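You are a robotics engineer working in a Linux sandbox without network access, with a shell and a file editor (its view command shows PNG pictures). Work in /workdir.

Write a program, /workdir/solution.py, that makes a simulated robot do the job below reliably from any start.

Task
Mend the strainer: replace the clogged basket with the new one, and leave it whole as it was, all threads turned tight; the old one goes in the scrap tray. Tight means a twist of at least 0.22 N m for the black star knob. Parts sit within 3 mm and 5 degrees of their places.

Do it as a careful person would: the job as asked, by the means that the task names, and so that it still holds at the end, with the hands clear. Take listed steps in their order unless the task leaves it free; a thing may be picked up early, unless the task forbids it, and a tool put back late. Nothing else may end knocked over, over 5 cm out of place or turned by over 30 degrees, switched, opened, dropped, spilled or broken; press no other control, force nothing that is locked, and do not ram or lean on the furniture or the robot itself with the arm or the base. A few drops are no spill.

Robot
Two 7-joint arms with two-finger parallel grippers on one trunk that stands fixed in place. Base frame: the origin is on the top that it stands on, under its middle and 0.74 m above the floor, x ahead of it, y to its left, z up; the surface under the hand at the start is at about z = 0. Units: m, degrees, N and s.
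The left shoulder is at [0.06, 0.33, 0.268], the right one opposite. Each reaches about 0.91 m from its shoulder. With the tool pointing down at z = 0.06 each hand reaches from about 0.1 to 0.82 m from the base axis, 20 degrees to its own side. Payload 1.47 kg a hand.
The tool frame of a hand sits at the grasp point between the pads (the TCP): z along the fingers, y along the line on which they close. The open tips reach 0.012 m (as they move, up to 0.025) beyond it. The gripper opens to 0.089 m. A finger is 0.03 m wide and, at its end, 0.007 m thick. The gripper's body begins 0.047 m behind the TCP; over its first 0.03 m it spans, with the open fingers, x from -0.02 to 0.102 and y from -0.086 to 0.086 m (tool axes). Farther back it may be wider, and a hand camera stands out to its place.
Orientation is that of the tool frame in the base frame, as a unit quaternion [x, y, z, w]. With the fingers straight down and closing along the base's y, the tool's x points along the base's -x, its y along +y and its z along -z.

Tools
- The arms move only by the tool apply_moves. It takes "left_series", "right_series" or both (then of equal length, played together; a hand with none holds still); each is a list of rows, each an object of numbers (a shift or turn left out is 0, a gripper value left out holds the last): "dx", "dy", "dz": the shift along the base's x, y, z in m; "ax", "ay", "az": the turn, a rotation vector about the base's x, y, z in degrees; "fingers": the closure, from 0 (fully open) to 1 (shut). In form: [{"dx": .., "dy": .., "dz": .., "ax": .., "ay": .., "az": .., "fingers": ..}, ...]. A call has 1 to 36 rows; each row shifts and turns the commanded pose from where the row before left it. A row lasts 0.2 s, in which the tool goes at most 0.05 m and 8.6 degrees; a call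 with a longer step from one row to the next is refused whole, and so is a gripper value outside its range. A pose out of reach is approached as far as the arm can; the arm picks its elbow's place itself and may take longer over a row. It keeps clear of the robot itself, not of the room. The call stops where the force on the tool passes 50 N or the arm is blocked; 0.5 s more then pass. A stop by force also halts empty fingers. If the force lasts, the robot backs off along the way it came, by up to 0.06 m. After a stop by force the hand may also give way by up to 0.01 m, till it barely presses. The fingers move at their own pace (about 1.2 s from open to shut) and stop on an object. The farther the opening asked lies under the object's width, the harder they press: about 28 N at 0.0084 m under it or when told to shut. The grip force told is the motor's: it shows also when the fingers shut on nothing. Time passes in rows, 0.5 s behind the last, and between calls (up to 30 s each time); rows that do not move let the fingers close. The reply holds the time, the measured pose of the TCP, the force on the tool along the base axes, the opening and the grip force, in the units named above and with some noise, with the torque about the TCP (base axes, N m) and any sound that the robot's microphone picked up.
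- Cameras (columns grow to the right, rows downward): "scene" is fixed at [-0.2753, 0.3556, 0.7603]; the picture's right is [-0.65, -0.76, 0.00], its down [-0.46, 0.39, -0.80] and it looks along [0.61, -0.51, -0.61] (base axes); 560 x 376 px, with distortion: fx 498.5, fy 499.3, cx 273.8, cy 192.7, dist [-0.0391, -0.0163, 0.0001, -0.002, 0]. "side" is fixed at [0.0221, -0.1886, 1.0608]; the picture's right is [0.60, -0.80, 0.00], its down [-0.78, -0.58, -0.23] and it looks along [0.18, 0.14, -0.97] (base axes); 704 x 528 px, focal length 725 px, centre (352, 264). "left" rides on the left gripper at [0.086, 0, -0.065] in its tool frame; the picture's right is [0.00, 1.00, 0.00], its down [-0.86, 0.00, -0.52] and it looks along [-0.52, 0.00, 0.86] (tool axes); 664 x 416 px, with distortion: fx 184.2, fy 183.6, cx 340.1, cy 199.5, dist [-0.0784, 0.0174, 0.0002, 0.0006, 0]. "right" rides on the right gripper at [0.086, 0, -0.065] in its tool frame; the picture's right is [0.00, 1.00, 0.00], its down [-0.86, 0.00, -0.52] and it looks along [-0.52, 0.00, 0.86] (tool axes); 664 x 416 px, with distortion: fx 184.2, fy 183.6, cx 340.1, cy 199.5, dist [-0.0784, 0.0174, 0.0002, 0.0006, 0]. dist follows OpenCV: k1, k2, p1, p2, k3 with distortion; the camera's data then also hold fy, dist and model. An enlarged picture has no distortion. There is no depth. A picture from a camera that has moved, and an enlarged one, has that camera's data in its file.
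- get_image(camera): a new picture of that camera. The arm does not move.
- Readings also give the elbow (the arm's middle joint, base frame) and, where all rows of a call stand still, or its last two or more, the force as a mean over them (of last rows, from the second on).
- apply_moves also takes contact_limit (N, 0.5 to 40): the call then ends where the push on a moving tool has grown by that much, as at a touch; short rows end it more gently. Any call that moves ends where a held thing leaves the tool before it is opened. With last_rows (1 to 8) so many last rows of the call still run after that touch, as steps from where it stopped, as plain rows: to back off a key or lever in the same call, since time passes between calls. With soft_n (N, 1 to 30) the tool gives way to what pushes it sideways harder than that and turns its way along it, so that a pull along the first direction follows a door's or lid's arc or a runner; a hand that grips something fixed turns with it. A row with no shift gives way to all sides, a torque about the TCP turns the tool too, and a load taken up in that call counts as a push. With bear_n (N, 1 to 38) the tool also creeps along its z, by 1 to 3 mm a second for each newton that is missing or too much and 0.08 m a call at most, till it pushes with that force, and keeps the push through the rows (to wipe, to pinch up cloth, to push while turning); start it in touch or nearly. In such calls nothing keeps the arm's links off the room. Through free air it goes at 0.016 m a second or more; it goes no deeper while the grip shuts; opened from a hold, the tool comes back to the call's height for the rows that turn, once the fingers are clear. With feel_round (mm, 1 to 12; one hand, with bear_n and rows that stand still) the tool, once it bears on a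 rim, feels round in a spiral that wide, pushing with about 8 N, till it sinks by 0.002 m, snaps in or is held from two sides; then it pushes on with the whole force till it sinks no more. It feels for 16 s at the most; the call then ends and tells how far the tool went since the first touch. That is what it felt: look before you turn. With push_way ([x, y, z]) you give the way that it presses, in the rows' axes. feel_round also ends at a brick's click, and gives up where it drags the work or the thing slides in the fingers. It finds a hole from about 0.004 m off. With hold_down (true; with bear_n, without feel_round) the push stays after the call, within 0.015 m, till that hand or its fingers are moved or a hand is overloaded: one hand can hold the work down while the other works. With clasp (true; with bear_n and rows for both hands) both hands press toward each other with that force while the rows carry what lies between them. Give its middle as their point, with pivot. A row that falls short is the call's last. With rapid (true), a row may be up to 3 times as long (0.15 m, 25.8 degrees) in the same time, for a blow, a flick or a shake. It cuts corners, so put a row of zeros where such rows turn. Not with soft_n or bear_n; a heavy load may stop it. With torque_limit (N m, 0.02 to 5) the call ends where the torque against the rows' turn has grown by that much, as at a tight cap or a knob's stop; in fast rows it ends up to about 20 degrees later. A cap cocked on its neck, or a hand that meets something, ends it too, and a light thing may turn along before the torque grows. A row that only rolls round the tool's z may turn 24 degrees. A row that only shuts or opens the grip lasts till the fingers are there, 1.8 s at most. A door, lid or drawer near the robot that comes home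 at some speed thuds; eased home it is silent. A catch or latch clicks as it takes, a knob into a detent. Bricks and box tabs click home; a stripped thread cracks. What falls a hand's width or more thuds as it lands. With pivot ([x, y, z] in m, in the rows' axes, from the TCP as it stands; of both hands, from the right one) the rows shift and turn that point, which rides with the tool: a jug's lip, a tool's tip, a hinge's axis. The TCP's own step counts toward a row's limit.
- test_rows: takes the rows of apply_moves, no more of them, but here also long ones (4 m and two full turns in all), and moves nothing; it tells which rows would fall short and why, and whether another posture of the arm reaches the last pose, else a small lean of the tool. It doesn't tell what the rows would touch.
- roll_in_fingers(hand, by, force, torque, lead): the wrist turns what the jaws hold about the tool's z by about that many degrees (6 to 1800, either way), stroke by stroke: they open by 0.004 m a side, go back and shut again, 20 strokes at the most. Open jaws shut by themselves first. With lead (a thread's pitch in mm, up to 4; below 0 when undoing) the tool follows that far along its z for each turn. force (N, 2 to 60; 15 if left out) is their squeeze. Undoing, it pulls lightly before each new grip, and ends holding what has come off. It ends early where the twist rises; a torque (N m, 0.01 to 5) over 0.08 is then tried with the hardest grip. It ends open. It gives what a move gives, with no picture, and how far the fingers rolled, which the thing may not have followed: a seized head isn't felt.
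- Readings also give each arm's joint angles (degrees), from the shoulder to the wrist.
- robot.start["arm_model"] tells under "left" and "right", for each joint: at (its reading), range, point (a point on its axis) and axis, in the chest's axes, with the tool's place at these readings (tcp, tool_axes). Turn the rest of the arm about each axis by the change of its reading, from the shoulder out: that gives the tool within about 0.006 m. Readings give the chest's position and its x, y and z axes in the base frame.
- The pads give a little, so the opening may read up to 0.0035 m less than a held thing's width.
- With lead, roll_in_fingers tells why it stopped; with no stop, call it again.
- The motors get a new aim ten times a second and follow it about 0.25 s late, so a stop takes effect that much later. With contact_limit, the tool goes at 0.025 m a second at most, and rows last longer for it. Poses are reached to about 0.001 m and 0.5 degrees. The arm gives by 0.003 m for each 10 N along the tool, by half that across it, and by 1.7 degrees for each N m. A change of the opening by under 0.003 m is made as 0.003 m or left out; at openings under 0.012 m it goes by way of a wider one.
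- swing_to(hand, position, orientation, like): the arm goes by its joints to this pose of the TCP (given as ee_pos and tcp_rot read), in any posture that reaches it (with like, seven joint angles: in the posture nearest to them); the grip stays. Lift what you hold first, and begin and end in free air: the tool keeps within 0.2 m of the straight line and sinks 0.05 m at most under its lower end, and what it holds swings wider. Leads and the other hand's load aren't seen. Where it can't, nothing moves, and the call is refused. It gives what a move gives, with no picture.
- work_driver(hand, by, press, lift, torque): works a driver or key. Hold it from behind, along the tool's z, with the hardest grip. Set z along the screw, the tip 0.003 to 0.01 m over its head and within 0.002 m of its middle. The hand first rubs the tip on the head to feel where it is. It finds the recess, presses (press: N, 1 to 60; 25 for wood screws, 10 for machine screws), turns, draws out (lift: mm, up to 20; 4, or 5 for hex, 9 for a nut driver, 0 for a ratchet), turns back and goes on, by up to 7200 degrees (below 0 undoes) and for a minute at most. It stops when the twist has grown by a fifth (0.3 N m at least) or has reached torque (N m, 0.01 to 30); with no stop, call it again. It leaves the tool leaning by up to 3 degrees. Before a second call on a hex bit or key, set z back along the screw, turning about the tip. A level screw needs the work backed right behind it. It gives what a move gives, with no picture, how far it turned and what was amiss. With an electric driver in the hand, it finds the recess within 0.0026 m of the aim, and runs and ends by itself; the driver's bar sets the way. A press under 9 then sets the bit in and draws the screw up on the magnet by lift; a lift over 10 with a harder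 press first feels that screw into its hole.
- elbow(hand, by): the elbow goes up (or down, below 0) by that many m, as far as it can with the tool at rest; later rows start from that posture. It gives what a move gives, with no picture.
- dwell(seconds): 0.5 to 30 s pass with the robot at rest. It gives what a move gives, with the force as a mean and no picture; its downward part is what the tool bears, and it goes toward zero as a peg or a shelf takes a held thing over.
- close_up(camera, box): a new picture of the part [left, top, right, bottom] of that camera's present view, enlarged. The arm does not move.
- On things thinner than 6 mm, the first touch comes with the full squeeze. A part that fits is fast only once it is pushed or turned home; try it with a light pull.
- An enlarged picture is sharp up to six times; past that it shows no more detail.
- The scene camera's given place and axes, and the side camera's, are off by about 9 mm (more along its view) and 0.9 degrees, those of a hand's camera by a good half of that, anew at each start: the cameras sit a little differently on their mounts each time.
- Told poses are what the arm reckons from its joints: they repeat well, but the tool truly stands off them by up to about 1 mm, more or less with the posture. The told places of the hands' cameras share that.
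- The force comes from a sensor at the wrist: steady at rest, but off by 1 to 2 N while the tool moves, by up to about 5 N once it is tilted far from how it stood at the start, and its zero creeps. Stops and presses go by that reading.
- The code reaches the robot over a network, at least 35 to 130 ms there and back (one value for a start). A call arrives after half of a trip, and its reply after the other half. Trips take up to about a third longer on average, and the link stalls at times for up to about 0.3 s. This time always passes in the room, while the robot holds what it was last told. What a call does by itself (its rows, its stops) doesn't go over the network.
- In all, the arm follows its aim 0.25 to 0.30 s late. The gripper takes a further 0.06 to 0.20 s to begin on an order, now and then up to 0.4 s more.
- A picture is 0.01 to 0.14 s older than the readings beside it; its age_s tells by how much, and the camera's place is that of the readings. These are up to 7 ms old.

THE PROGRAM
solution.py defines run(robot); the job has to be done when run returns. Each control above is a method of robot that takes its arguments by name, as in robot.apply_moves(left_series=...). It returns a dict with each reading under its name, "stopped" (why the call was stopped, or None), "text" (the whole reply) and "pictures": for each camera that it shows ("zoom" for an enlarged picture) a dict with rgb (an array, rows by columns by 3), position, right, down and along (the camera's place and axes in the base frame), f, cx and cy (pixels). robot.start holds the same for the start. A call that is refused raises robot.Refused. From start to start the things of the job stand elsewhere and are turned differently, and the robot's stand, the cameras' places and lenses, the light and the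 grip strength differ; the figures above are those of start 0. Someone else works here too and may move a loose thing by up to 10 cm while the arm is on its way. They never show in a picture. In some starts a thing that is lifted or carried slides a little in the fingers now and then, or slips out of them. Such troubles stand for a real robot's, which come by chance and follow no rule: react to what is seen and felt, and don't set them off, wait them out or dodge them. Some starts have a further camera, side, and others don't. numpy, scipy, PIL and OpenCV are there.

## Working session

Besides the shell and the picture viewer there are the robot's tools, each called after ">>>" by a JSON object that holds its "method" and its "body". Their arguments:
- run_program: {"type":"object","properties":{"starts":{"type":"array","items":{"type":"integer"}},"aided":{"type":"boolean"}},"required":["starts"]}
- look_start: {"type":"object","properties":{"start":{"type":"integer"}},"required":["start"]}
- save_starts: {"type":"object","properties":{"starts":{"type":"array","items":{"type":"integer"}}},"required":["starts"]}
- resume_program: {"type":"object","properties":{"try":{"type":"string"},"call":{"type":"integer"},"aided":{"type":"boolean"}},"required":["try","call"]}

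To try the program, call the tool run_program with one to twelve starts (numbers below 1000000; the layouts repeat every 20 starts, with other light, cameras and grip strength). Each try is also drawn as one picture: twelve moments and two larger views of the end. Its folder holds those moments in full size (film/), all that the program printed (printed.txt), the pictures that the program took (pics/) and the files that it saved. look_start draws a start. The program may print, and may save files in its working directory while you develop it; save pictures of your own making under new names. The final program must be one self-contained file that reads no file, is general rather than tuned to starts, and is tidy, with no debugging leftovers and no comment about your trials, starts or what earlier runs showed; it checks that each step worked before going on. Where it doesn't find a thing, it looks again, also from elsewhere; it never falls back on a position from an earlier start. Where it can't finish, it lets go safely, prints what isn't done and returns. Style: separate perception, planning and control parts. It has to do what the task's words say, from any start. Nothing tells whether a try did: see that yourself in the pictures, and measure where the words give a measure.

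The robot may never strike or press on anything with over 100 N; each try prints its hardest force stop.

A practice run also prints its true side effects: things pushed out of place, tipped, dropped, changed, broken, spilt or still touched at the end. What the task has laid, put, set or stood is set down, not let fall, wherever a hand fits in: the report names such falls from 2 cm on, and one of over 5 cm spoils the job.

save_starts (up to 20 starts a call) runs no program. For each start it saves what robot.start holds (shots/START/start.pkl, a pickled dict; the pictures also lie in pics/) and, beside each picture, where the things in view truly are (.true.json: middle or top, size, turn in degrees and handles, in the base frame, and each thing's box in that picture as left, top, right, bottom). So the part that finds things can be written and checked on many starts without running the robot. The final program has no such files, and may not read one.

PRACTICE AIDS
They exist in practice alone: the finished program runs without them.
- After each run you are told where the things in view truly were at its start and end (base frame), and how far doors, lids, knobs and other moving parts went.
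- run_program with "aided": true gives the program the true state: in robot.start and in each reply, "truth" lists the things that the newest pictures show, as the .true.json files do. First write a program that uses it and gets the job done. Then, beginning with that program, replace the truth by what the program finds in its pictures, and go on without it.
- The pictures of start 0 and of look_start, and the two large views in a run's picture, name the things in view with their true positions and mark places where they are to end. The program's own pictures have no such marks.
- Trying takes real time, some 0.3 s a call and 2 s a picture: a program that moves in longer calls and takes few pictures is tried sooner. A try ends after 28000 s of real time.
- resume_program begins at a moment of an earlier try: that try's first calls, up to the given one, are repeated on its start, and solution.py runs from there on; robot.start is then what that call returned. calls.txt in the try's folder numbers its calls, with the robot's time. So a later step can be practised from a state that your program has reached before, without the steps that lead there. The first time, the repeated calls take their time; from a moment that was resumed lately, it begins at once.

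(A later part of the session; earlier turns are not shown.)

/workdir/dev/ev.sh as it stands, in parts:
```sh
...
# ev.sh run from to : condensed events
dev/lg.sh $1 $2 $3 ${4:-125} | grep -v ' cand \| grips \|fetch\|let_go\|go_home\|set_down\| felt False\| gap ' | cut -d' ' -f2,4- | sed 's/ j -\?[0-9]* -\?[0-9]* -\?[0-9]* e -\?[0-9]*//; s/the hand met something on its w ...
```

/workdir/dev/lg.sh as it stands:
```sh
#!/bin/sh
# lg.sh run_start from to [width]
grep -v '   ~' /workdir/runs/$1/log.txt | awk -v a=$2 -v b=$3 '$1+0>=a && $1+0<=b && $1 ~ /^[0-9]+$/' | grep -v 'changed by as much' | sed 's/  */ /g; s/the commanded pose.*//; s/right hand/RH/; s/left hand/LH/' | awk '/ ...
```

>>> {"method": "run_program", "body": {"starts": [561,563,566,567,569,572,573,574,575,577,578,579], "aided": true}}

```text
start 561: the program ran to its end; ended at 1187 s after 825 calls; force stops 0; side effects: none; picture: runs/028_start561/film.png
truly, at the start (base frame, m): new basket middle [0.151, -0.197, 0.036], turned 54.0 degrees; bell cover middle [0.26, -0.15, 0.098], turned -90.0 degrees; yellow clamp bar middle [0.26, -0.15, 0.158], turned -90.0 degrees; black star knob middle [0.26, -0.086, 0.175], turned -90.0 degrees; black star knob middle [0.26, -0.214, 0.175], turned -90.0 degrees; scrap tray top [0.28, -0.49, 0.004], turned -90.0 degrees; leaflet middle [0.513, -0.054, 0.133], turned -92.0 degrees; scrap tray middle [0.28, -0.49, 0.02], turned -90.0 degrees
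truly, at the end (base frame, m): new basket middle [0.108, -0.147, 0.036], turned 48.0 degrees; magnet plug middle [0.221, 0.089, 0.018], turned -90.0 degrees; bell cover middle [0.121, -0.089, 0.054], turned -90.0 degrees; yellow clamp bar middle [0.322, 0.149, 0.006], turned -75.0 degrees; black star knob middle [0.181, 0.01, 0.011], turned 113.0 degrees; black star knob middle [0.281, 0.029, 0.011], turned 89.0 degrees; clogged basket middle [0.294, -0.506, 0.04], turned 135.0 degrees; scrap tray top [0.28, -0.49, 0.004], turned -90.0 degrees
Stopped: the new basket was not where it should be. Not done: put the new basket in its place; put the magnet plug in its place; put the bell cover in its place; put the clamp bar in its place; put the first knob in its place; put the second knob in its place; tighten the first knob; tighten the second knob.

start 563: the program ran to its end; ended at 1251 s after 804 calls; force stops 0; side effects: none; picture: runs/028_start563/film.png
truly, at the start (base frame, m): new basket middle [0.199, -0.241, 0.036], turned -33.0 degrees; bell cover middle [0.26, -0.05, 0.098], turned -90.0 degrees; yellow clamp bar middle [0.26, -0.05, 0.158], turned -90.0 degrees; black star knob middle [0.26, 0.014, 0.175], turned -90.0 degrees; black star knob middle [0.26, -0.114, 0.175], turned -90.0 degrees; scrap tray top [0.28, -0.39, 0.004], turned -90.0 degrees; leaflet middle [0.502, -0.025, 0.133], turned -79.0 degrees; scrap tray middle [0.28, -0.39, 0.02], turned -90.0 degrees
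truly, at the end (base frame, m): new basket middle [0.26, -0.05, 0.066], turned 150.0 degrees; magnet plug middle [0.26, -0.049, 0.106], turned -90.0 degrees; bell cover middle [0.259, -0.05, 0.098], turned -87.0 degrees; yellow clamp bar middle [0.26, -0.049, 0.158], turned -90.0 degrees; black star knob middle [0.26, 0.014, 0.175], turned 122.0 degrees; black star knob middle [0.26, -0.114, 0.175], turned 124.0 degrees; clogged basket middle [0.279, -0.39, 0.04], turned -150.0 degrees; scrap tray top [0.28, -0.39, 0.004], turned -90.0 degrees; scrap tray middle [0.28, -0.39, 0.02], turned -90.0 degrees
The strainer is mended, and the clogged basket is in the scrap tray.

start 566: the program ran to its end; ended at 989 s after 635 calls; force stops 0; side effects: none; picture: runs/028_start566/film.png
truly, at the start (base frame, m): new basket middle [0.31, 0.041, 0.036], turned -107.0 degrees; bell cover middle [0.148, 0.007, 0.098], turned -45.0 degrees; yellow clamp bar middle [0.148, 0.007, 0.158], turned -45.0 degrees; black star knob middle [0.103, 0.052, 0.175], turned -45.0 degrees; black star knob middle [0.194, -0.038, 0.175], turned -45.0 degrees; scrap tray top [0.366, -0.137, 0.004], turned 115.0 degrees; leaflet middle [0.347, 0.332, 0.133], turned -47.0 degrees; scrap tray middle [0.366, -0.137, 0.02], turned 115.0 degrees
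truly, at the end (base frame, m): new basket middle [0.149, 0.007, 0.066], turned -106.0 degrees; bell cover middle [0.149, 0.008, 0.098], turned -45.0 degrees; yellow clamp bar middle [0.148, 0.007, 0.158], turned -45.0 degrees; black star knob middle [0.103, 0.052, 0.175], turned 48.0 degrees; black star knob middle [0.194, -0.038, 0.175], turned 169.0 degrees; clogged basket middle [0.365, -0.138, 0.04], turned -45.0 degrees; scrap tray top [0.366, -0.137, 0.004], turned 115.0 degrees; scrap tray middle [0.366, -0.137, 0.02], turned 115.0 degrees
The strainer is mended, and the clogged basket is in the scrap tray.

start 567: the program ran to its end; ended at 912 s after 582 calls; force stops 0; side effects: none; picture: runs/028_start567/film.png
truly, at the start (base frame, m): new basket middle [0.186, -0.146, 0.036], turned 99.0 degrees; bell cover middle [0.31, -0.1, 0.098], turned -90.0 degrees; yellow clamp bar middle [0.31, -0.1, 0.158], turned -90.0 degrees; black star knob middle [0.31, -0.036, 0.175], turned -90.0 degrees; black star knob middle [0.31, -0.164, 0.175], turned -90.0 degrees; scrap tray top [0.33, -0.44, 0.004], turned -90.0 degrees; scrap tray middle [0.33, -0.44, 0.02], turned -90.0 degrees; leaflet middle [0.522, 0.015, 0.133], turned -90.0 degrees
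truly, at the end (base frame, m): new basket middle [0.31, -0.1, 0.066], turned 175.0 degrees; bell cover middle [0.31, -0.1, 0.098], turned -90.0 degrees; yellow clamp bar middle [0.31, -0.101, 0.158], turned -90.0 degrees; black star knob middle [0.31, -0.036, 0.175], turned 123.0 degrees; black star knob middle [0.31, -0.164, 0.175], turned 122.0 degrees; clogged basket middle [0.33, -0.441, 0.04], turned -91.0 degrees; scrap tray top [0.33, -0.44, 0.004], turned -90.0 degrees; scrap tray middle [0.33, -0.44, 0.02], turned -90.0 degrees
The strainer is mended, and the clogged basket is in the scrap tray.

start 569: the program ran to its end; ended at 1106 s after 698 calls; force stops 0; side effects: none; picture: runs/028_start569/film.png
truly, at the start (base frame, m): new basket middle [0.004, -0.223, 0.036], turned 40.0 degrees; bell cover middle [0.21, -0.1, 0.098], turned -90.0 degrees; yellow clamp bar middle [0.21, -0.1, 0.158], turned -90.0 degrees; black star knob middle [0.21, -0.036, 0.175], turned -90.0 degrees; black star knob middle [0.21, -0.164, 0.175], turned -90.0 degrees; scrap tray top [0.26, -0.338, 0.004], turned -23.0 degrees; leaflet middle [0.535, -0.109, 0.133], turned -100.0 degrees
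truly, at the end (base frame, m): new basket middle [0.21, -0.099, 0.066], turned 140.0 degrees; bell cover middle [0.209, -0.1, 0.098], turned -90.0 degrees; yellow clamp bar middle [0.21, -0.1, 0.158], turned -90.0 degrees; black star knob middle [0.21, -0.036, 0.175], turned 121.0 degrees; black star knob middle [0.21, -0.164, 0.175], turned 12.0 degrees; clogged basket middle [0.295, -0.332, 0.04], turned -90.0 degrees; scrap tray top [0.26, -0.338, 0.004], turned -23.0 degrees
The strainer is mended, and the clogged basket is in the scrap tray.

start 572: the program ran to its end; ended at 1046 s after 720 calls; force stops 0; side effects: none; picture: runs/028_start572/film.png
truly, at the start (base frame, m): new basket middle [0.605, 0.138, 0.036], turned -148.0 degrees; bell cover middle [0.5, 0.01, 0.098], turned 0.0 degrees; yellow clamp bar middle [0.5, 0.01, 0.158], turned 0.0 degrees; black star knob middle [0.436, 0.01, 0.175], turned 0.0 degrees; black star knob middle [0.564, 0.01, 0.175], turned 0.0 degrees; scrap tray top [0.758, 0.05, 0.004], turned 97.0 degrees; red-plugged valve body middle [0.26, -0.176, 0.027], turned 13.0 degrees; leaflet middle [0.589, 0.307, 0.133], turned -2.0 degrees
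truly, at the end (base frame, m): new basket middle [0.501, 0.009, 0.066], turned -103.0 degrees; magnet plug middle [0.501, 0.01, 0.106], turned 0.0 degrees; bell cover middle [0.5, 0.009, 0.098], turned 0.0 degrees; yellow clamp bar middle [0.5, 0.01, 0.158], turned -1.0 degrees; black star knob middle [0.436, 0.01, 0.175], turned -143.0 degrees; black star knob middle [0.564, 0.01, 0.175], turned 153.0 degrees; clogged basket middle [0.756, 0.051, 0.04], turned 135.0 degrees; scrap tray top [0.758, 0.05, 0.004], turned 97.0 degrees; red-plugged valve body middle [0.26, -0.176, 0.027], turned 13.0 degrees
The strainer is mended, and the clogged basket is in the scrap tray.

start 573: the program ran to its end; ended at 931 s after 625 calls; force stops 0; side effects: none; picture: runs/028_start573/film.png
truly, at the start (base frame, m): new basket middle [0.701, 0.107, 0.036], turned 78.0 degrees; bell cover middle [0.5, 0.01, 0.098], turned 0.0 degrees; yellow clamp bar middle [0.5, 0.01, 0.158], turned 0.0 degrees; black star knob middle [0.436, 0.01, 0.175], turned 0.0 degrees; black star knob middle [0.564, 0.01, 0.175], turned 0.0 degrees; scrap tray top [0.84, 0.03, 0.004], turned 0.0 degrees; red-plugged valve body middle [0.26, -0.176, 0.027], turned 13.0 degrees; leaflet middle [0.444, 0.36, 0.133], turned -10.0 degrees
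truly, at the end (base frame, m): new basket middle [0.501, 0.01, 0.066], turned 18.0 degrees; bell cover middle [0.5, 0.01, 0.098], turned 0.0 degrees; yellow clamp bar middle [0.5, 0.01, 0.158], turned 0.0 degrees; black star knob middle [0.436, 0.01, 0.175], turned -147.0 degrees; black star knob middle [0.564, 0.01, 0.175], turned -145.0 degrees; clogged basket middle [0.81, 0.009, 0.04], turned -105.0 degrees; scrap tray top [0.84, 0.03, 0.004], turned 0.0 degrees; red-plugged valve body middle [0.26, -0.176, 0.027], turned 13.0 degrees
The strainer is mended, and the clogged basket is in the scrap tray.

start 574: the program ran to its end; ended at 925 s after 605 calls; force stops 0; side effects: none; picture: runs/028_start574/film.png
truly, at the start (base frame, m): new basket middle [0.298, -0.209, 0.036], turned 161.0 degrees; bell cover middle [0.26, -0.05, 0.098], turned -90.0 degrees; yellow clamp bar middle [0.26, -0.05, 0.158], turned -90.0 degrees; black star knob middle [0.26, 0.014, 0.175], turned -90.0 degrees; black star knob middle [0.26, -0.114, 0.175], turned -90.0 degrees; scrap tray top [0.28, -0.39, 0.004], turned -90.0 degrees; leaflet middle [0.559, -0.091, 0.133], turned -107.0 degrees; scrap tray middle [0.28, -0.39, 0.02], turned -90.0 degrees
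truly, at the end (base frame, m): new basket middle [0.26, -0.051, 0.066], turned 161.0 degrees; bell cover middle [0.26, -0.052, 0.098], turned -89.0 degrees; yellow clamp bar middle [0.261, -0.05, 0.158], turned -90.0 degrees; black star knob middle [0.26, 0.014, 0.175], turned 124.0 degrees; black star knob middle [0.26, -0.114, 0.175], turned 69.0 degrees; clogged basket middle [0.28, -0.391, 0.04], turned -60.0 degrees; scrap tray top [0.28, -0.39, 0.004], turned -90.0 degrees
The strainer is mended, and the clogged basket is in the scrap tray.

start 575: the program ran to its end; ended at 963 s after 618 calls; force stops 0; side effects: none; picture: runs/028_start575/film.png
truly, at the start (base frame, m): new basket middle [0.399, -0.277, 0.036], turned -68.0 degrees; bell cover middle [0.26, -0.05, 0.098], turned -90.0 degrees; yellow clamp bar middle [0.26, -0.05, 0.158], turned -90.0 degrees; black star knob middle [0.26, 0.014, 0.175], turned -90.0 degrees; black star knob middle [0.26, -0.114, 0.175], turned -90.0 degrees; scrap tray top [0.28, -0.39, 0.004], turned -90.0 degrees; leaflet middle [0.505, 0.064, 0.133], turned -73.0 degrees; scrap tray middle [0.28, -0.39, 0.02], turned -90.0 degrees
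truly, at the end (base frame, m): new basket middle [0.26, -0.049, 0.066], turned -24.0 degrees; bell cover middle [0.26, -0.05, 0.098], turned -88.0 degrees; yellow clamp bar middle [0.26, -0.05, 0.158], turned -90.0 degrees; black star knob middle [0.26, 0.014, 0.175], turned 104.0 degrees; black star knob middle [0.26, -0.114, 0.175], turned 122.0 degrees; clogged basket middle [0.28, -0.39, 0.04], turned -134.0 degrees; scrap tray top [0.28, -0.39, 0.004], turned -90.0 degrees; scrap tray middle [0.28, -0.39, 0.02], turned -90.0 degrees
The strainer is mended, and the clogged basket is in the scrap tray.

start 577: the program ran to its end; ended at 896 s after 585 calls; force stops 0; side effects: none; picture: runs/028_start577/film.png
truly, at the start (base frame, m): new basket middle [0.673, -0.096, 0.036], turned 16.0 degrees; bell cover middle [0.5, 0.01, 0.098], turned 0.0 degrees; yellow clamp bar middle [0.5, 0.01, 0.158], turned 0.0 degrees; black star knob middle [0.436, 0.01, 0.175], turned 0.0 degrees; black star knob middle [0.564, 0.01, 0.175], turned 0.0 degrees; scrap tray top [0.84, 0.03, 0.004], turned 0.0 degrees; red-plugged valve body middle [0.26, -0.176, 0.027], turned 13.0 degrees
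truly, at the end (base frame, m): new basket middle [0.501, 0.01, 0.066], turned 31.0 degrees; bell cover middle [0.501, 0.01, 0.098], turned 0.0 degrees; yellow clamp bar middle [0.5, 0.011, 0.158], turned 0.0 degrees; black star knob middle [0.436, 0.01, 0.175], turned -146.0 degrees; black star knob middle [0.564, 0.01, 0.175], turned -144.0 degrees; clogged basket middle [0.811, 0.01, 0.04], turned -105.0 degrees; scrap tray top [0.84, 0.03, 0.004], turned 0.0 degrees; red-plugged valve body middle [0.26, -0.176, 0.027], turned 13.0 degrees
The strainer is mended, and the clogged basket is in the scrap tray.

start 578: the program ran to its end; ended at 864 s after 550 calls; force stops 0; side effects: none; picture: runs/028_start578/film.png
truly, at the start (base frame, m): new basket middle [0.41, -0.129, 0.036], turned 117.0 degrees; bell cover middle [0.26, -0.05, 0.098], turned -90.0 degrees; yellow clamp bar middle [0.26, -0.05, 0.158], turned -90.0 degrees; black star knob middle [0.26, 0.014, 0.175], turned -90.0 degrees; black star knob middle [0.26, -0.114, 0.175], turned -90.0 degrees; scrap tray top [0.283, -0.31, 0.004], turned -20.0 degrees; leaflet middle [0.612, 0.066, 0.133], turned -82.0 degrees; scrap tray middle [0.283, -0.31, 0.02], turned -20.0 degrees
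truly, at the end (base frame, m): new basket middle [0.26, -0.05, 0.066], turned 102.0 degrees; bell cover middle [0.26, -0.05, 0.098], turned -90.0 degrees; yellow clamp bar middle [0.26, -0.05, 0.158], turned -90.0 degrees; black star knob middle [0.26, 0.014, 0.175], turned 123.0 degrees; black star knob middle [0.26, -0.114, 0.175], turned 126.0 degrees; clogged basket middle [0.291, -0.29, 0.04], turned -75.0 degrees; scrap tray top [0.283, -0.31, 0.004], turned -20.0 degrees
The strainer is mended, and the clogged basket is in the scrap tray.

start 579: the program ran to its end; ended at 912 s after 593 calls; force stops 0; side effects: none; picture: runs/028_start579/film.png
truly, at the start (base frame, m): new basket middle [0.301, -0.028, 0.036], turned -168.0 degrees; bell cover middle [0.361, 0.205, 0.098], turned -135.0 degrees; yellow clamp bar middle [0.361, 0.205, 0.158], turned -135.0 degrees; black star knob middle [0.406, 0.25, 0.175], turned -135.0 degrees; black star knob middle [0.315, 0.16, 0.175], turned -135.0 degrees; scrap tray top [0.134, -0.05, 0.004], turned -135.0 degrees; red-plugged valve body middle [0.399, 0.506, 0.027], turned -122.0 degrees
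truly, at the end (base frame, m): new basket middle [0.361, 0.205, 0.066], turned -131.0 degrees; magnet plug middle [0.361, 0.205, 0.106], turned -135.0 degrees; bell cover middle [0.36, 0.205, 0.098], turned -135.0 degrees; yellow clamp bar middle [0.361, 0.205, 0.158], turned -135.0 degrees; black star knob middle [0.406, 0.25, 0.175], turned 76.0 degrees; black star knob middle [0.315, 0.16, 0.175], turned 73.0 degrees; clogged basket middle [0.133, -0.049, 0.04], turned -105.0 degrees; scrap tray top [0.134, -0.05, 0.004], turned -135.0 degrees
The strainer is mended, and the clogged basket is in the scrap tray.
```

```bash
cd /workdir; for d in runs/028_*; do echo "== $d $(tail -1 $d/log.txt)"; grep '!!' $d/log.txt | cut -c1-110 | head -16; done; dev/lg.sh 028_start561 350 480 150 | grep -v ' ~ \| cand \|let_go\|set_down' | cut -d' ' -f2,4- | head -70
```

```text
== runs/028_start561  825 1187.1  END
 356  563.1     !! Lost the new basket was not where it should be
 391  607.9     !! Lost the new basket was not where it should be
 431  662.7     !! Lost the new basket was not where it should be
 466  707.9     !! Lost the new basket was not where it should be
 501  753.0     !! Lost the new basket was not where it should be
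 534  798.1     !! Lost the new basket was not where it should be
 569  844.4     !! Lost the new basket was not where it should be
 602  889.0     !! Lost the new basket was not where it should be
 637  937.0     !! Lost the new basket was not where it should be
 668  979.9     !! Lost the new basket was not where it should be
 706 1031.2     !! Lost the new basket was not where it should be
 738 1073.8     !! Lost the new basket was not where it should be
 778 1126.7     !! Lost the new basket was not where it should be
 812 1171.4     !! Lost the new basket was not where it should be
 816 1175.6   !! Trouble the new basket was not where it should be
== runs/028_start563  804 1251.3  END
 216  373.5      !! Lost the bell cover was not where it should be
 365  568.7      !! Lost the new basket was not where it should be
 404  616.3      !! Lost the new basket was not where it should be
 467  713.5     !! Setback the hand met something on its way to the new basket
 496  769.9    !! Lost the new basket was not where it should be
== runs/028_start566  635  989.2  END
== runs/028_start567  582  912.2  END
== runs/028_start569  698 1106.0  END
== runs/028_start572  720 1045.9  END
 550  753.9     !! Setback the right arm could not swing: it found no way there; nothing moved
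== runs/028_start573  625  930.6  END
== runs/028_start574  605  925.2  END
== runs/028_start575  618  963.2  END
 216  368.5      !! Lost the bell cover was not where it should be
== runs/028_start577  585  896.1  END
== runs/028_start578  550  864.3  END
== runs/028_start579  593  912.4  END
 288  463.1    !! Lost the new basket was not where it should be
350 rest new basket 0.44 [ 0.1505 -0.1977 -0.0001] yaw 2 tilt 0 err [-0.5 -0.7 -0.1] ttilt 0
350 grips right 0.1s [(4.4, -90, 30), (5.0, -75, 30), (6.5, 60, -30)]
354 at right [ 0.1506 -0.192 0.1195] yaw -90 lean 30 cost 4.4 j 50 15 76 e -4
355 felt False dz 0.7 [ 1.6 -1.4 3.6]
356 rest new basket 0.03 [ 0.1539 -0.2054 -0.0001] yaw 2 tilt 0 err [ 45.9 -58.4 -0.1] ttilt 0
356 !! Lost the new basket was not where it should be
360 search new basket
364 at right [ 0.1913 -0.0784 0.3005] yaw 55 lean 0 cost 3.2 j 5 3 80 e -0
365 new [[0.086, -0.184], [-0.14, -0.338], [-0.131, 0.224]] truth [([0.108, -0.147, 0.036], 0)]
369 at right [ 0.1265 -0.064 0.3 ] yaw 10 lean 0 cost 3.7 j 20 14 83 e -1
374 at right [ 0.1655 -0.0639 0.3003] yaw 150 lean -0 cost 3.8 j -10 -6 80 e -0
375 identify new basket 2s 0.64 [ 0.1079 -0.1464 0. ] yaw 1 tilt 0 err [-0.1 0.6 0. ] ttilt 0
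379 at right [ 0.1489 -0.0664 0.301 ] yaw 75 lean 0 cost 2.2 j 6 4 81 e -0
380 hollow 0.091 facing 0.86
380 fetch new basket SeatGoal
380 grips right 0.1s [(8.0, 75, -15), (10.3, 60, -15), (10.5, 90, -15)]
384 at right [ 0.1083 -0.143 0.1339] yaw 75 lean -15 cost 8.0 j 11 7 69 e -0
385 rest new basket 0.43 [ 0.1087 -0.147 -0. ] yaw 1 tilt 0 err [ 0.7 0. -0. ] ttilt 0
385 grips right 0.1s [(10.1, 75, -15), (10.5, 90, -15), (10.6, 60, -15)]
389 at right [ 0.1103 -0.1437 0.1338] yaw 75 lean -15 cost 10.1 j 11 6 69 e -0
390 felt False dz 0.5 [ 0.4 -0.1 -0.3]
391 rest new basket 0.00 [ 0.1009 -0.1548 -0. ] yaw 1 tilt 0 err [-7.1 -7.8 -0. ] ttilt 0
391 !! Lost the new basket was not where it should be
393 search new basket
397 at right [ 0.1494 -0.0675 0.3005] yaw 75 lean 0 cost 2.2 j 6 4 81 e -0
398 new [[0.091, -0.197], [-0.14, -0.335]] truth [([0.108, -0.147, 0.036], 0)]
402 at right [ 0.1706 -0.0763 0.2999] yaw 7 lean -0 cost 3.7 j 16 11 82 e -1
407 at right [ 0.1708 -0.0765 0.3 ] yaw 147 lean 0 cost 3.8 j -10 -7 82 e -0
408 identify new basket 2s 0.62 [ 0.1078 -0.1467 -0. ] yaw -1 tilt 0 err [-0.2 0.3 -0. ] ttilt 0
412 at right [ 0.1483 -0.0665 0.2997] yaw 75 lean 0 cost 2.2 j 6 4 81 e -0
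413 hollow 0.093 facing 0.86
413 fetch new basket SeatGoal
413 grips left 0.1s [(10.1, 60, -15), (10.8, 75, -15), (11.7, 60, 0)]
413 go_home
417 at right [ 0.1485 -0.0662 0.4199] yaw 75 lean 0 cost 0.0 j 6 4 99 e -0
424 at left [ 0.1094 -0.1437 0.1342] yaw 60 lean -15 cost 10.1 j 61 10 31 e -0
425 rest new basket 0.61 [ 0.1075 -0.1483 -0. ] yaw -1 tilt 0 err [-0.5 -1.3 -0. ] ttilt 0
425 grips left 0.1s [(9.1, 60, -15), (9.7, 75, -15), (10.5, 75, 0)]
429 at left [ 0.1093 -0.1455 0.1334] yaw 60 lean -15 cost 9.1 j 60 9 31 e -0
430 felt False dz -0.2 [-0.3 -0.7 -0.3]
431 rest new basket 0.00 [ 0.0988 -0.1541 -0.0001] yaw -1 tilt 0 err [-9.2 -7.1 -0.1] ttilt 0
431 !! Lost the new basket was not where it should be
435 search new basket
439 at left [ 0.1484 -0.1082 0.3004] yaw -85 lean -0 cost 1.8 j 51 8 75 e -0
440 new [[0.104, -0.142], [-0.041, 0.352]] truth [([0.108, -0.147, 0.036], 0)]
444 at left [ 0.1044 -0.1026 0.2997] yaw -155 lean -0 cost 1.6 j 45 10 75 e -0
449 at left [ 0.1043 -0.1023 0.3007] yaw -45 lean -0 cost 1.6 j 60 18 77 e -1
450 identify new basket 2s 0.65 [ 0.1075 -0.1482 0.0721] yaw 179 tilt 180 err [-0.5 -1.2 0.1] ttilt 0
454 at left [ 0.148 -0.1091 0.3003] yaw -84 lean -0 cost 1.8 j 54 10 75 e -0
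455 hollow 0.084 facing 0.97
455 fetch new basket SeatGoal
455 grips left 0.2s [(9.1, 60, -15), (9.6, 75, -15), (10.5, 75, 0)]
459 at left [ 0.1084 -0.1455 0.1334] yaw 60 lean -15 cost 9.1 j 98 45 42 e -2
460 rest new basket 0.60 [ 0.1076 -0.1482 0.0001] yaw -2 tilt 0 err [-0.4 -1.2 0.1] ttilt 0
460 grips left 0.1s [(9.1, 60, -15), (9.7, 75, -15), (10.5, 75, 0)]
464 at left [ 0.1083 -0.1457 0.1335] yaw 60 lean -15 cost 9.1 j 98 45 42 e -2
465 felt False dz -0.0 [-0.3 -0.4 -0.5]
466 rest new basket 0.00 [ 0.0997 -0.1547 0.0001] yaw -2 tilt 0 err [-8.3 -7.7 0.1] ttilt 0
466 !! Lost the new basket was not where it should be
470 search new basket
474 at left [ 0.1485 -0.1079 0.3 ] yaw -84 lean 0 cost 1.8 j 56 11 75 e -1
475 new [[0.105, -0.145], [-0.043, 0.355]] truth [([0.108, -0.147, 0.036], 0)]
479 at left [ 0.1451 -0.1051 0.2999] yaw -155 lean 0 cost 1.6 j 47 8 75 e -0
```

```bash
cd /workdir; dev/lg.sh 028_start563 335 560 150 | grep -v ' ~ \| cand \|let_go\|set_down\|go_home' | cut -d' ' -f2,4- | sed 's/ j -\?[0-9]* -\?[0-9]* -\?[0-9]* e -\?[0-9]*//' | head -105
```

```text
338 at right [ 0.2835 -0.3909 0.0914] yaw -15 lean -15 cost 0.1
339 rest tray 0.73 [ 0.278 -0.3893 -0.0002] yaw 91 tilt 0 err [-2. 0.7 -0.2] ttilt 0
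340 held old basket 0.81 moved [-1. -0.6 0.4] lean -15.3 err [-0.5 1. -0.5] ttilt 0
344 at right [ 0.2827 -0.3916 0.092 ] yaw -15 lean -15 cost 0.1
345 felt True dz 4.0 [0.4 0.2 0.6]
350 at right [ 0.2827 -0.3913 0.1219] yaw -15 lean -15 cost 0.0
351 rest old basket 0.87 [ 0.2792 -0.3893 0.0038] yaw -16 tilt 0 err [ 0.2 0.7 -0.2] ttilt 0
351 put_on new basket
351 fetch new basket SeatGoal
351 grips right 0.1s [(3.3, 30, -30), (3.6, 15, -30), (3.6, 0, -30)]
355 at right [ 0.2091 -0.237 0.1184] yaw 30 lean -30 cost 3.3
356 rest new basket 0.59 [ 0.1995 -0.2404 -0.0001] yaw -1 tilt 0 err [ 0.5 0.6 -0.1] ttilt 0
356 grips right 0.1s [(3.3, 30, -30), (3.3, 15, -30), (3.6, 0, -30)]
360 at right [ 0.2051 -0.2368 0.1195] yaw 30 lean -30 cost 3.3
361 felt False dz 0.4 [ 0.6 -0.4 0.7]
362 rest new basket 0.58 [ 0.1982 -0.2416 -0.0002] yaw -0 tilt 0 err [-0.8 -0.6 -0.2] ttilt 0
363 gap 0.046
363 at right [ 0.2047 -0.2366 0.0627] yaw 30 lean -30 NONE
365 . apply_moves stopped in row 6 (RH): the held thing left the tool; 
365 !! Lost the new basket was not where it should be
370 search new basket
374 at right [ 0.2947 -0.1822 0.3003] yaw 35 lean -0 cost 2.2
375 new [[0.173, -0.258], [0.327, -0.362], [0.359, -0.684]] truth [([0.199, -0.239, 0.036], 0)]
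379 at right [ 0.2938 -0.1785 0.2996] yaw -38 lean 0 cost 3.7
384 at right [ 0.2928 -0.1778 0.2997] yaw 102 lean -0 cost 3.7
385 identify new basket 2s 0.67 [ 0.1996 -0.2395 -0.0002] yaw -2 tilt 0 err [ 0.6 -0.5 -0.2] ttilt 0
389 at right [ 0.2798 -0.1595 0.2999] yaw 33 lean -0 cost 2.8
390 hollow 0.065 facing 0.82
390 fetch new basket SeatGoal
390 grips right 0.1s [(3.3, 30, -30), (5.3, 15, -30), (5.6, 0, -30)]
394 at right [ 0.2052 -0.2359 0.1237] yaw 30 lean -30 cost 3.3
395 rest new basket 0.62 [ 0.1989 -0.2386 -0.0002] yaw -2 tilt 0 err [-0.1 0.4 -0.2] ttilt 0
395 grips right 0.1s [(3.3, 30, -30), (5.3, 15, -30), (5.6, 0, -30)]
399 at right [ 0.2049 -0.2354 0.1194] yaw 30 lean -30 cost 3.3
400 felt False dz -0.0 [ 0.2 -0.6 1. ]
401 rest new basket 0.59 [ 0.1975 -0.2401 -0.0001] yaw -1 tilt 0 err [-1.5 -1.1 -0.1] ttilt 0
402 gap 0.0456
402 at right [ 0.2033 -0.2352 0.0623] yaw 30 lean -30 NONE
404 . apply_moves stopped in row 14 (RH): the held thing left the tool; 
404 !! Lost the new basket was not where it should be
407 search new basket
409 at right [ 0.2888 -0.1515 0.3 ] yaw 43 lean -0 cost 1.0
410 new [[0.373, -0.066], [0.33, -0.359], [0.539, -0.681]] truth [([0.381, -0.067, 0.023], 90)]
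414 at right [ 0.3324 -0.0659 0.3003] yaw -30 lean 0 cost 1.1
419 at right [ 0.3325 -0.0659 0.3001] yaw 110 lean 0 cost 1.1
420 identify new basket 2s 0.56 [ 0.3871 -0.0304 0.0226] yaw -156 tilt 90 err [ 0.4 1. -0.3] ttilt 90
424 at right [ 0.3608 -0.1903 0.2987] yaw -110 lean 0 cost 0.3
425 hollow 0.158 facing 0.46
429 at right [0.321 0.0591 0.2999] yaw 87 lean 0 cost 2.1
430 hollow -0.186 facing 0.42
430 fetch new basket SeatGoal
430 grips left 0.0s [(15.3, -99, -30), (16.0, -99, -15), (16.8, 81, 45)]
434 at right [0.3209 0.0593 0.4203] yaw 87 lean 0 cost 0.0
437 calibrate
441 at left [ 0.2599 -0.0488 0.3 ] yaw -172 lean -0 cost 0.2
447 at left [ 0.2603 -0.049 0.2991] yaw -62 lean -0 cost 0.0
453 at left [ 0.2603 -0.0501 0.2998] yaw 47 lean 0 cost 0.2
455 calib 0.62 [ 0.2598 -0.0493 0. ] yaw 90 tilt 0 [ 5.6 0.2 10.6] err [ -18.2 -260.3 152. ] ttilt 0
459 at left [ 0.3807 -0.0687 0.3093] yaw -99 lean -30 cost 15.3
460 rest new basket 0.58 [ 0.387 -0.0303 0.0225] yaw 157 tilt 90 err [-0.1 1.3 -0.6] ttilt 90
460 grips left 0.0s [(14.4, -100, -30), (15.0, -100, -15), (15.7, 80, 45)]
464 at left [ 0.3799 -0.069 0.3004] yaw -100 lean -30 cost 14.4
466 felt True dz 7.3 [-0.2 0.3 0.1]
467 rest new basket 0.48 [ 0.3874 -0.031 0.0224] yaw 168 tilt 90 err [-0.1 0.6 -0.6] ttilt 90
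467 !! Setback the hand met something on its way to the new basket
471 fetch new basket SeatGoal
471 grips left 0.0s [(18.7, 80, 45), (19.2, 80, 60), (19.4, -100, -30)]
474 at left [ 0.3804 -0.0706 0.3061] yaw 80 lean 45 cost 18.7
475 rest new basket 0.51 [ 0.3868 -0.0302 0.022 ] yaw -147 tilt 89 err [-0.2 1.3 -0.7] ttilt 90
475 grips left 0.0s [(18.6, 80, 45), (19.3, 80, 60), (19.4, -100, -30)]
479 at left [ 0.3798 -0.07 0.3061] yaw 81 lean 45 cost 18.6
481 felt False dz -0.3 [-0.2 0.9 0. ]
482 rest new basket 0.43 [ 0.3866 -0.0307 0.0211] yaw -116 tilt 89 err [-0.4 0.8 -1.1] ttilt 90
483 gap 0.0447
483 at left [ 0.3802 -0.0701 0.0276] yaw 81 lean 45 NONE
488 at left [0.3571 0.2563 0.0697] yaw 90 lean -30 cost 4.4
489 held new basket 0.69 moved [-1.3 -0.7 0.8] lean -43.8 err [-0.6 -0.8 -0.6] ttilt 16
491 at left [0.3585 0.2574 0.0702] yaw 90 lean -30 cost 4.4
492 felt True dz 3.5 [0.4 0.2 0.1]
495 at left [0.3581 0.2574 0.1245] yaw 90 lean -30 cost 0.0
496 rest new basket 0.39 [0.3566 0.2712 0.0053] yaw 89 tilt 0 err [-2.4 9.2 5.3] ttilt 0
496 !! Lost the new basket was not where it should be
498 search new basket
502 at left [0.357 0.2595 0.2995] yaw -13 lean -0 cost 0.0
503 new [[0.345, 0.269], [-0.115, 0.597]] truth [([0.359, 0.262, 0.036], 0)]
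507 at left [0.3441 0.2695 0.2995] yaw -82 lean 0 cost 0.1
512 at left [0.3452 0.2696 0.3 ] yaw 58 lean 0 cost 0.1
513 identify new basket 2s 0.52 [ 0.3582 0.2634 -0.0003] yaw 1 tilt 0 err [-0.8 1.4 -0.3] ttilt 0
517 at left [0.3588 0.2627 0.2994] yaw -12 lean -0 cost 0.0
518 hollow 0.081 facing 0.96
518 fetch new basket SeatGoal
518 grips right 0.2s [(1.1, 90, 0), (3.1, 105, 0), (3.1, 120, 0)]
522 at left [0.3592 0.2629 0.4198] yaw -12 lean -0 cost 0.0
529 at right [0.3575 0.2628 0.1212] yaw 90 lean -0 cost 1.1
530 rest new basket 0.71 [ 0.3591 0.2628 -0.0002] yaw -0 tilt 0 err [ 0.1 0.8 -0.2] ttilt 0
530 grips right 0.2s [(0.1, 90, 0), (2.1, 105, 0), (2.1, 120, 0)]
534 at right [0.3588 0.2627 0.1153] yaw 90 lean 0 cost 0.1
535 felt False dz -0.3 [0.3 0.3 0.4]
536 rest new basket 0.65 [ 0.3591 0.2628 -0.0002] yaw -1 tilt 0 err [ 0.1 0.8 -0.2] ttilt 0
537 gap 0.0443
540 at right [ 0.2603 -0.0494 0.1958] yaw 45 lean -0 cost 0.0
541 held new basket 0.57 moved [-0.1 -0.3 2.1] lean -0.4 err [ 0.1 -0.1 0.1] ttilt 0
543 at right [ 0.26 -0.0498 0.196 ] yaw 45 lean -0 cost 0.0
544 felt True dz 4.2 [0.2 0.2 0.9]
547 at right [ 0.2604 -0.0496 0.1957] yaw 45 lean -0 cost 0.0
```

```bash
cd /workdir; dev/lg.sh 028_start572 330 575 150 | grep -v ' ~ \| cand \|let_go\|felt\| gap' | cut -d' ' -f2,4- | head -70
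```

```text
 [33 short: the arm is stretched]
362 at right [0.7516 0.0504 0.1234] yaw -180 lean -30 NONE j 49 -72 57 e -3
362 grips left 0.1s [(4.9, -90, 0), (5.1, -75, -30), (6.2, -75, -15)]
362 go_home
 [6 short: the arm is stretched]
372 at right [ 0.5413 -0.1231 0.421 ] yaw -180 lean -30 cost 0.0 j 121 -47 71 e -2
375 calibrate
379 at left [0.501 0.0085 0.3 ] yaw -146 lean 0 cost 0.2 j 10 -2 78 e -0
385 at left [0.5001 0.0085 0.3 ] yaw -36 lean 0 cost 0.0 j 2 -0 78 e 0
391 at left [0.5004 0.0089 0.2997] yaw 74 lean 0 cost 0.2 j -6 1 78 e -0
393 calib 0.66 [0.5005 0.0089 0. ] yaw -0 tilt 0 [4.8 2.3 7.6] err [ 63.5 178.9 152. ] ttilt 0
397 at left [0.6051 0.1351 0.2577] yaw -90 lean 0 cost 4.9 j 5 -2 74 e -0
398 rest new basket 0.49 [0.6056 0.1375 0. ] yaw 1 tilt 0 err [ 0.6 -0.5 0. ] ttilt 0
398 grips left 0.1s [(3.9, -90, 0), (4.1, -75, -30), (5.2, -75, -15)]
402 at left [0.6056 0.1377 0.2882] yaw -90 lean -0 cost 3.9 j 5 -2 79 e -0
405 rest new basket 0.67 [ 0.6058 0.1376 -0.0002] yaw 1 tilt 0 err [ 0.8 -0.4 -0.2] ttilt 0
406 set_down SeatGoal
406 at left [0.6062 0.1375 0.0659] yaw -90 lean -0 NONE j 3 -2 47 e -0
406 set_down TableGoal
410 at left [0.322 0.1509 0.0907] yaw -90 lean -0 cost 1.5 j 12 5 37 e -0
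411 held new basket 0.64 moved [-0.7 -0.5 0.5] lean 0.1 err [ 0.5 0.6 -0.9] ttilt 0
415 at left [0.321 0.1506 0.0919] yaw -90 lean 0 cost 1.5 j 12 6 37 e -0
419 at left [0.3219 0.1509 0.1152] yaw -90 lean 0 cost 0.0 j 11 6 42 e -0
420 rest new basket 0.75 [ 0.3227 0.1508 -0. ] yaw -89 tilt 0 err [ 0.7 -0.2 -0. ] ttilt 0
420 fetch new basket SeatGoal
420 grips right 0.1s [(1.3, -90, 0), (3.1, 90, 0), (3.1, 0, 0)]
420 go_home
424 at left [0.3222 0.1513 0.42 ] yaw -90 lean 0 cost 0.0 j 7 4 96 e -0
431 at right [0.3217 0.1506 0.1151] yaw -90 lean -0 cost 1.3 j 40 -22 52 e -1
432 rest new basket 0.77 [ 0.3222 0.15 -0.0001] yaw -88 tilt 0 err [ 0.2 -1. -0.1] ttilt 0
432 grips right 0.1s [(0.3, -90, 0), (2.1, 90, 0), (2.1, 0, 0)]
436 at right [0.3222 0.1503 0.116 ] yaw -90 lean 0 cost 0.3 j 40 -22 54 e -1
438 rest new basket 0.71 [ 0.3223 0.1504 -0.0001] yaw -88 tilt 0 err [ 0.3 -0.6 -0.1] ttilt 0
439 set_down SeatGoal
443 at right [0.5006 0.0078 0.1956] yaw -46 lean -0 cost 0.2 j 44 -18 65 e -1
444 held new basket 0.63 moved [-0.8 0.4 0.3] lean 0.0 err [ 0.2 -0.7 -0.1] ttilt 0
446 at right [0.5012 0.0082 0.2207] yaw -46 lean -0 cost 0.2 j 45 -17 69 e -1
452 at right [0.5017 0.0075 0.1948] yaw -46 lean 0 cost 0.0 j 43 -18 64 e -1
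453 rest new basket 0.68 [0.5008 0.0084 0.0301] yaw -44 tilt 0 err [-0.2 -0.6 0.1] ttilt 0
453 put_on magnet plug
453 fetch magnet plug SeatGoal
453 grips right 0.1s [(0.1, 45, 0), (2.0, 15, 0), (2.0, 0, 0)]
457 at right [ 0.597 -0.2133 0.0838] yaw 45 lean 0 cost 0.1 j 50 -35 53 e -3
458 rest plug 0.84 [ 0.5966 -0.2132 -0. ] yaw 44 tilt 0 err [-0.4 -1.2 -0.5] ttilt 0
458 grips right 0.1s [(0.1, 45, 0), (2.0, 15, 0), (2.0, 0, 0)]
462 at right [ 0.5963 -0.2142 0.0845] yaw 45 lean -0 cost 0.1 j 50 -34 54 e -3
464 rest plug 0.48 [ 0.5966 -0.2133 -0.0001] yaw 43 tilt 0 err [-0.4 -1.3 -0.6] ttilt 0
465 set_down SeatGoal
468 at right [0.5003 0.0086 0.1913] yaw 44 lean -0 cost 0.0 j 58 -27 67 e -2
469 held plug 0.40 moved [-0.2 0.2 0.4] lean -0.1 err [-0.1 -0.9 -0.3] ttilt 0
473 at right [0.5004 0.0096 0.1915] yaw 44 lean -0 cost 0.0 j 57 -27 67 e -2
479 at right [0.5012 0.0091 0.192 ] yaw 44 lean 0 cost 0.0 j 58 -27 67 e -2
480 rest plug 0.82 [0.5006 0.0085 0.088 ] yaw 44 tilt 0 err [-0.4 -1.5 -0.5] ttilt 0
480 put_on bell cover
480 fetch bell cover SeatGoal
480 grips right 0.1s [(0.0, 45, 0), (2.0, 60, 0), (2.1, 75, 0)]
484 at right [ 0.3006 -0.0482 0.1576] yaw 45 lean -0 cost 0.0 j 59 27 56 e -2
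485 rest bell 0.67 [ 0.2995 -0.0482 0.0001] yaw 45 tilt 0 err [ 0.5 -1.2 0.1] ttilt 0
485 grips right 0.1s [(0.0, 45, 0), (2.0, 60, 0), (2.1, 75, 0)]
488 at right [ 0.2995 -0.0484 0.1244] yaw 45 lean 0 cost 0.0 j 65 28 48 e -2
490 rest bell 0.60 [ 0.2998 -0.0485 0. ] yaw 44 tilt 0 err [ 0.8 -1.5 0. ] ttilt 0
491 set_down SeatGoal
495 at right [0.4995 0.0085 0.2648] yaw 44 lean -0 cost 0.0 j 60 -23 77 e -2
496 held bell 0.64 moved [-0.3 0.6 0.5] lean 0.0 err [-0.2 -1. 0. ] ttilt 1
500 at right [0.4998 0.0082 0.2658] yaw 44 lean -0 cost 0.0 j 60 -22 77 e -2
507 at right [0.4998 0.0079 0.1892] yaw 44 lean 0 cost 0.0 j 56 -26 66 e -2
508 rest bell 0.72 [0.5002 0.0079 0.0441] yaw 44 tilt 0 err [ 0.2 -1.1 0.1] ttilt 0
508 put_on clamp bar
508 fetch clamp bar SeatGoal
508 grips right 0.0s [(0.1, -1, 0), (2.4, 179, 0), (3.0, -1, -15)]
```

```bash
cd /workdir && wc -l src/* && cat build.sh
```

```text
   179 src/1_model.py
   139 src/2a_shapes.py
    79 src/2b_models.py
   218 src/2c_views.py
   225 src/2d_find.py
   190 src/2e_measure.py
   493 src/3_planning.py
   153 src/4_control.py
   481 src/5_job.py
  2157 total
#!/bin/sh
# build.sh [dev] [extra files]
cd /workdir; cat src/*.py > solution.py
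if [ "$1" = dev ]; then shift; cat dev/hooks.py "$@" >> solution.py; fi
python3 -m py_compile solution.py && wc -l solution.py
```

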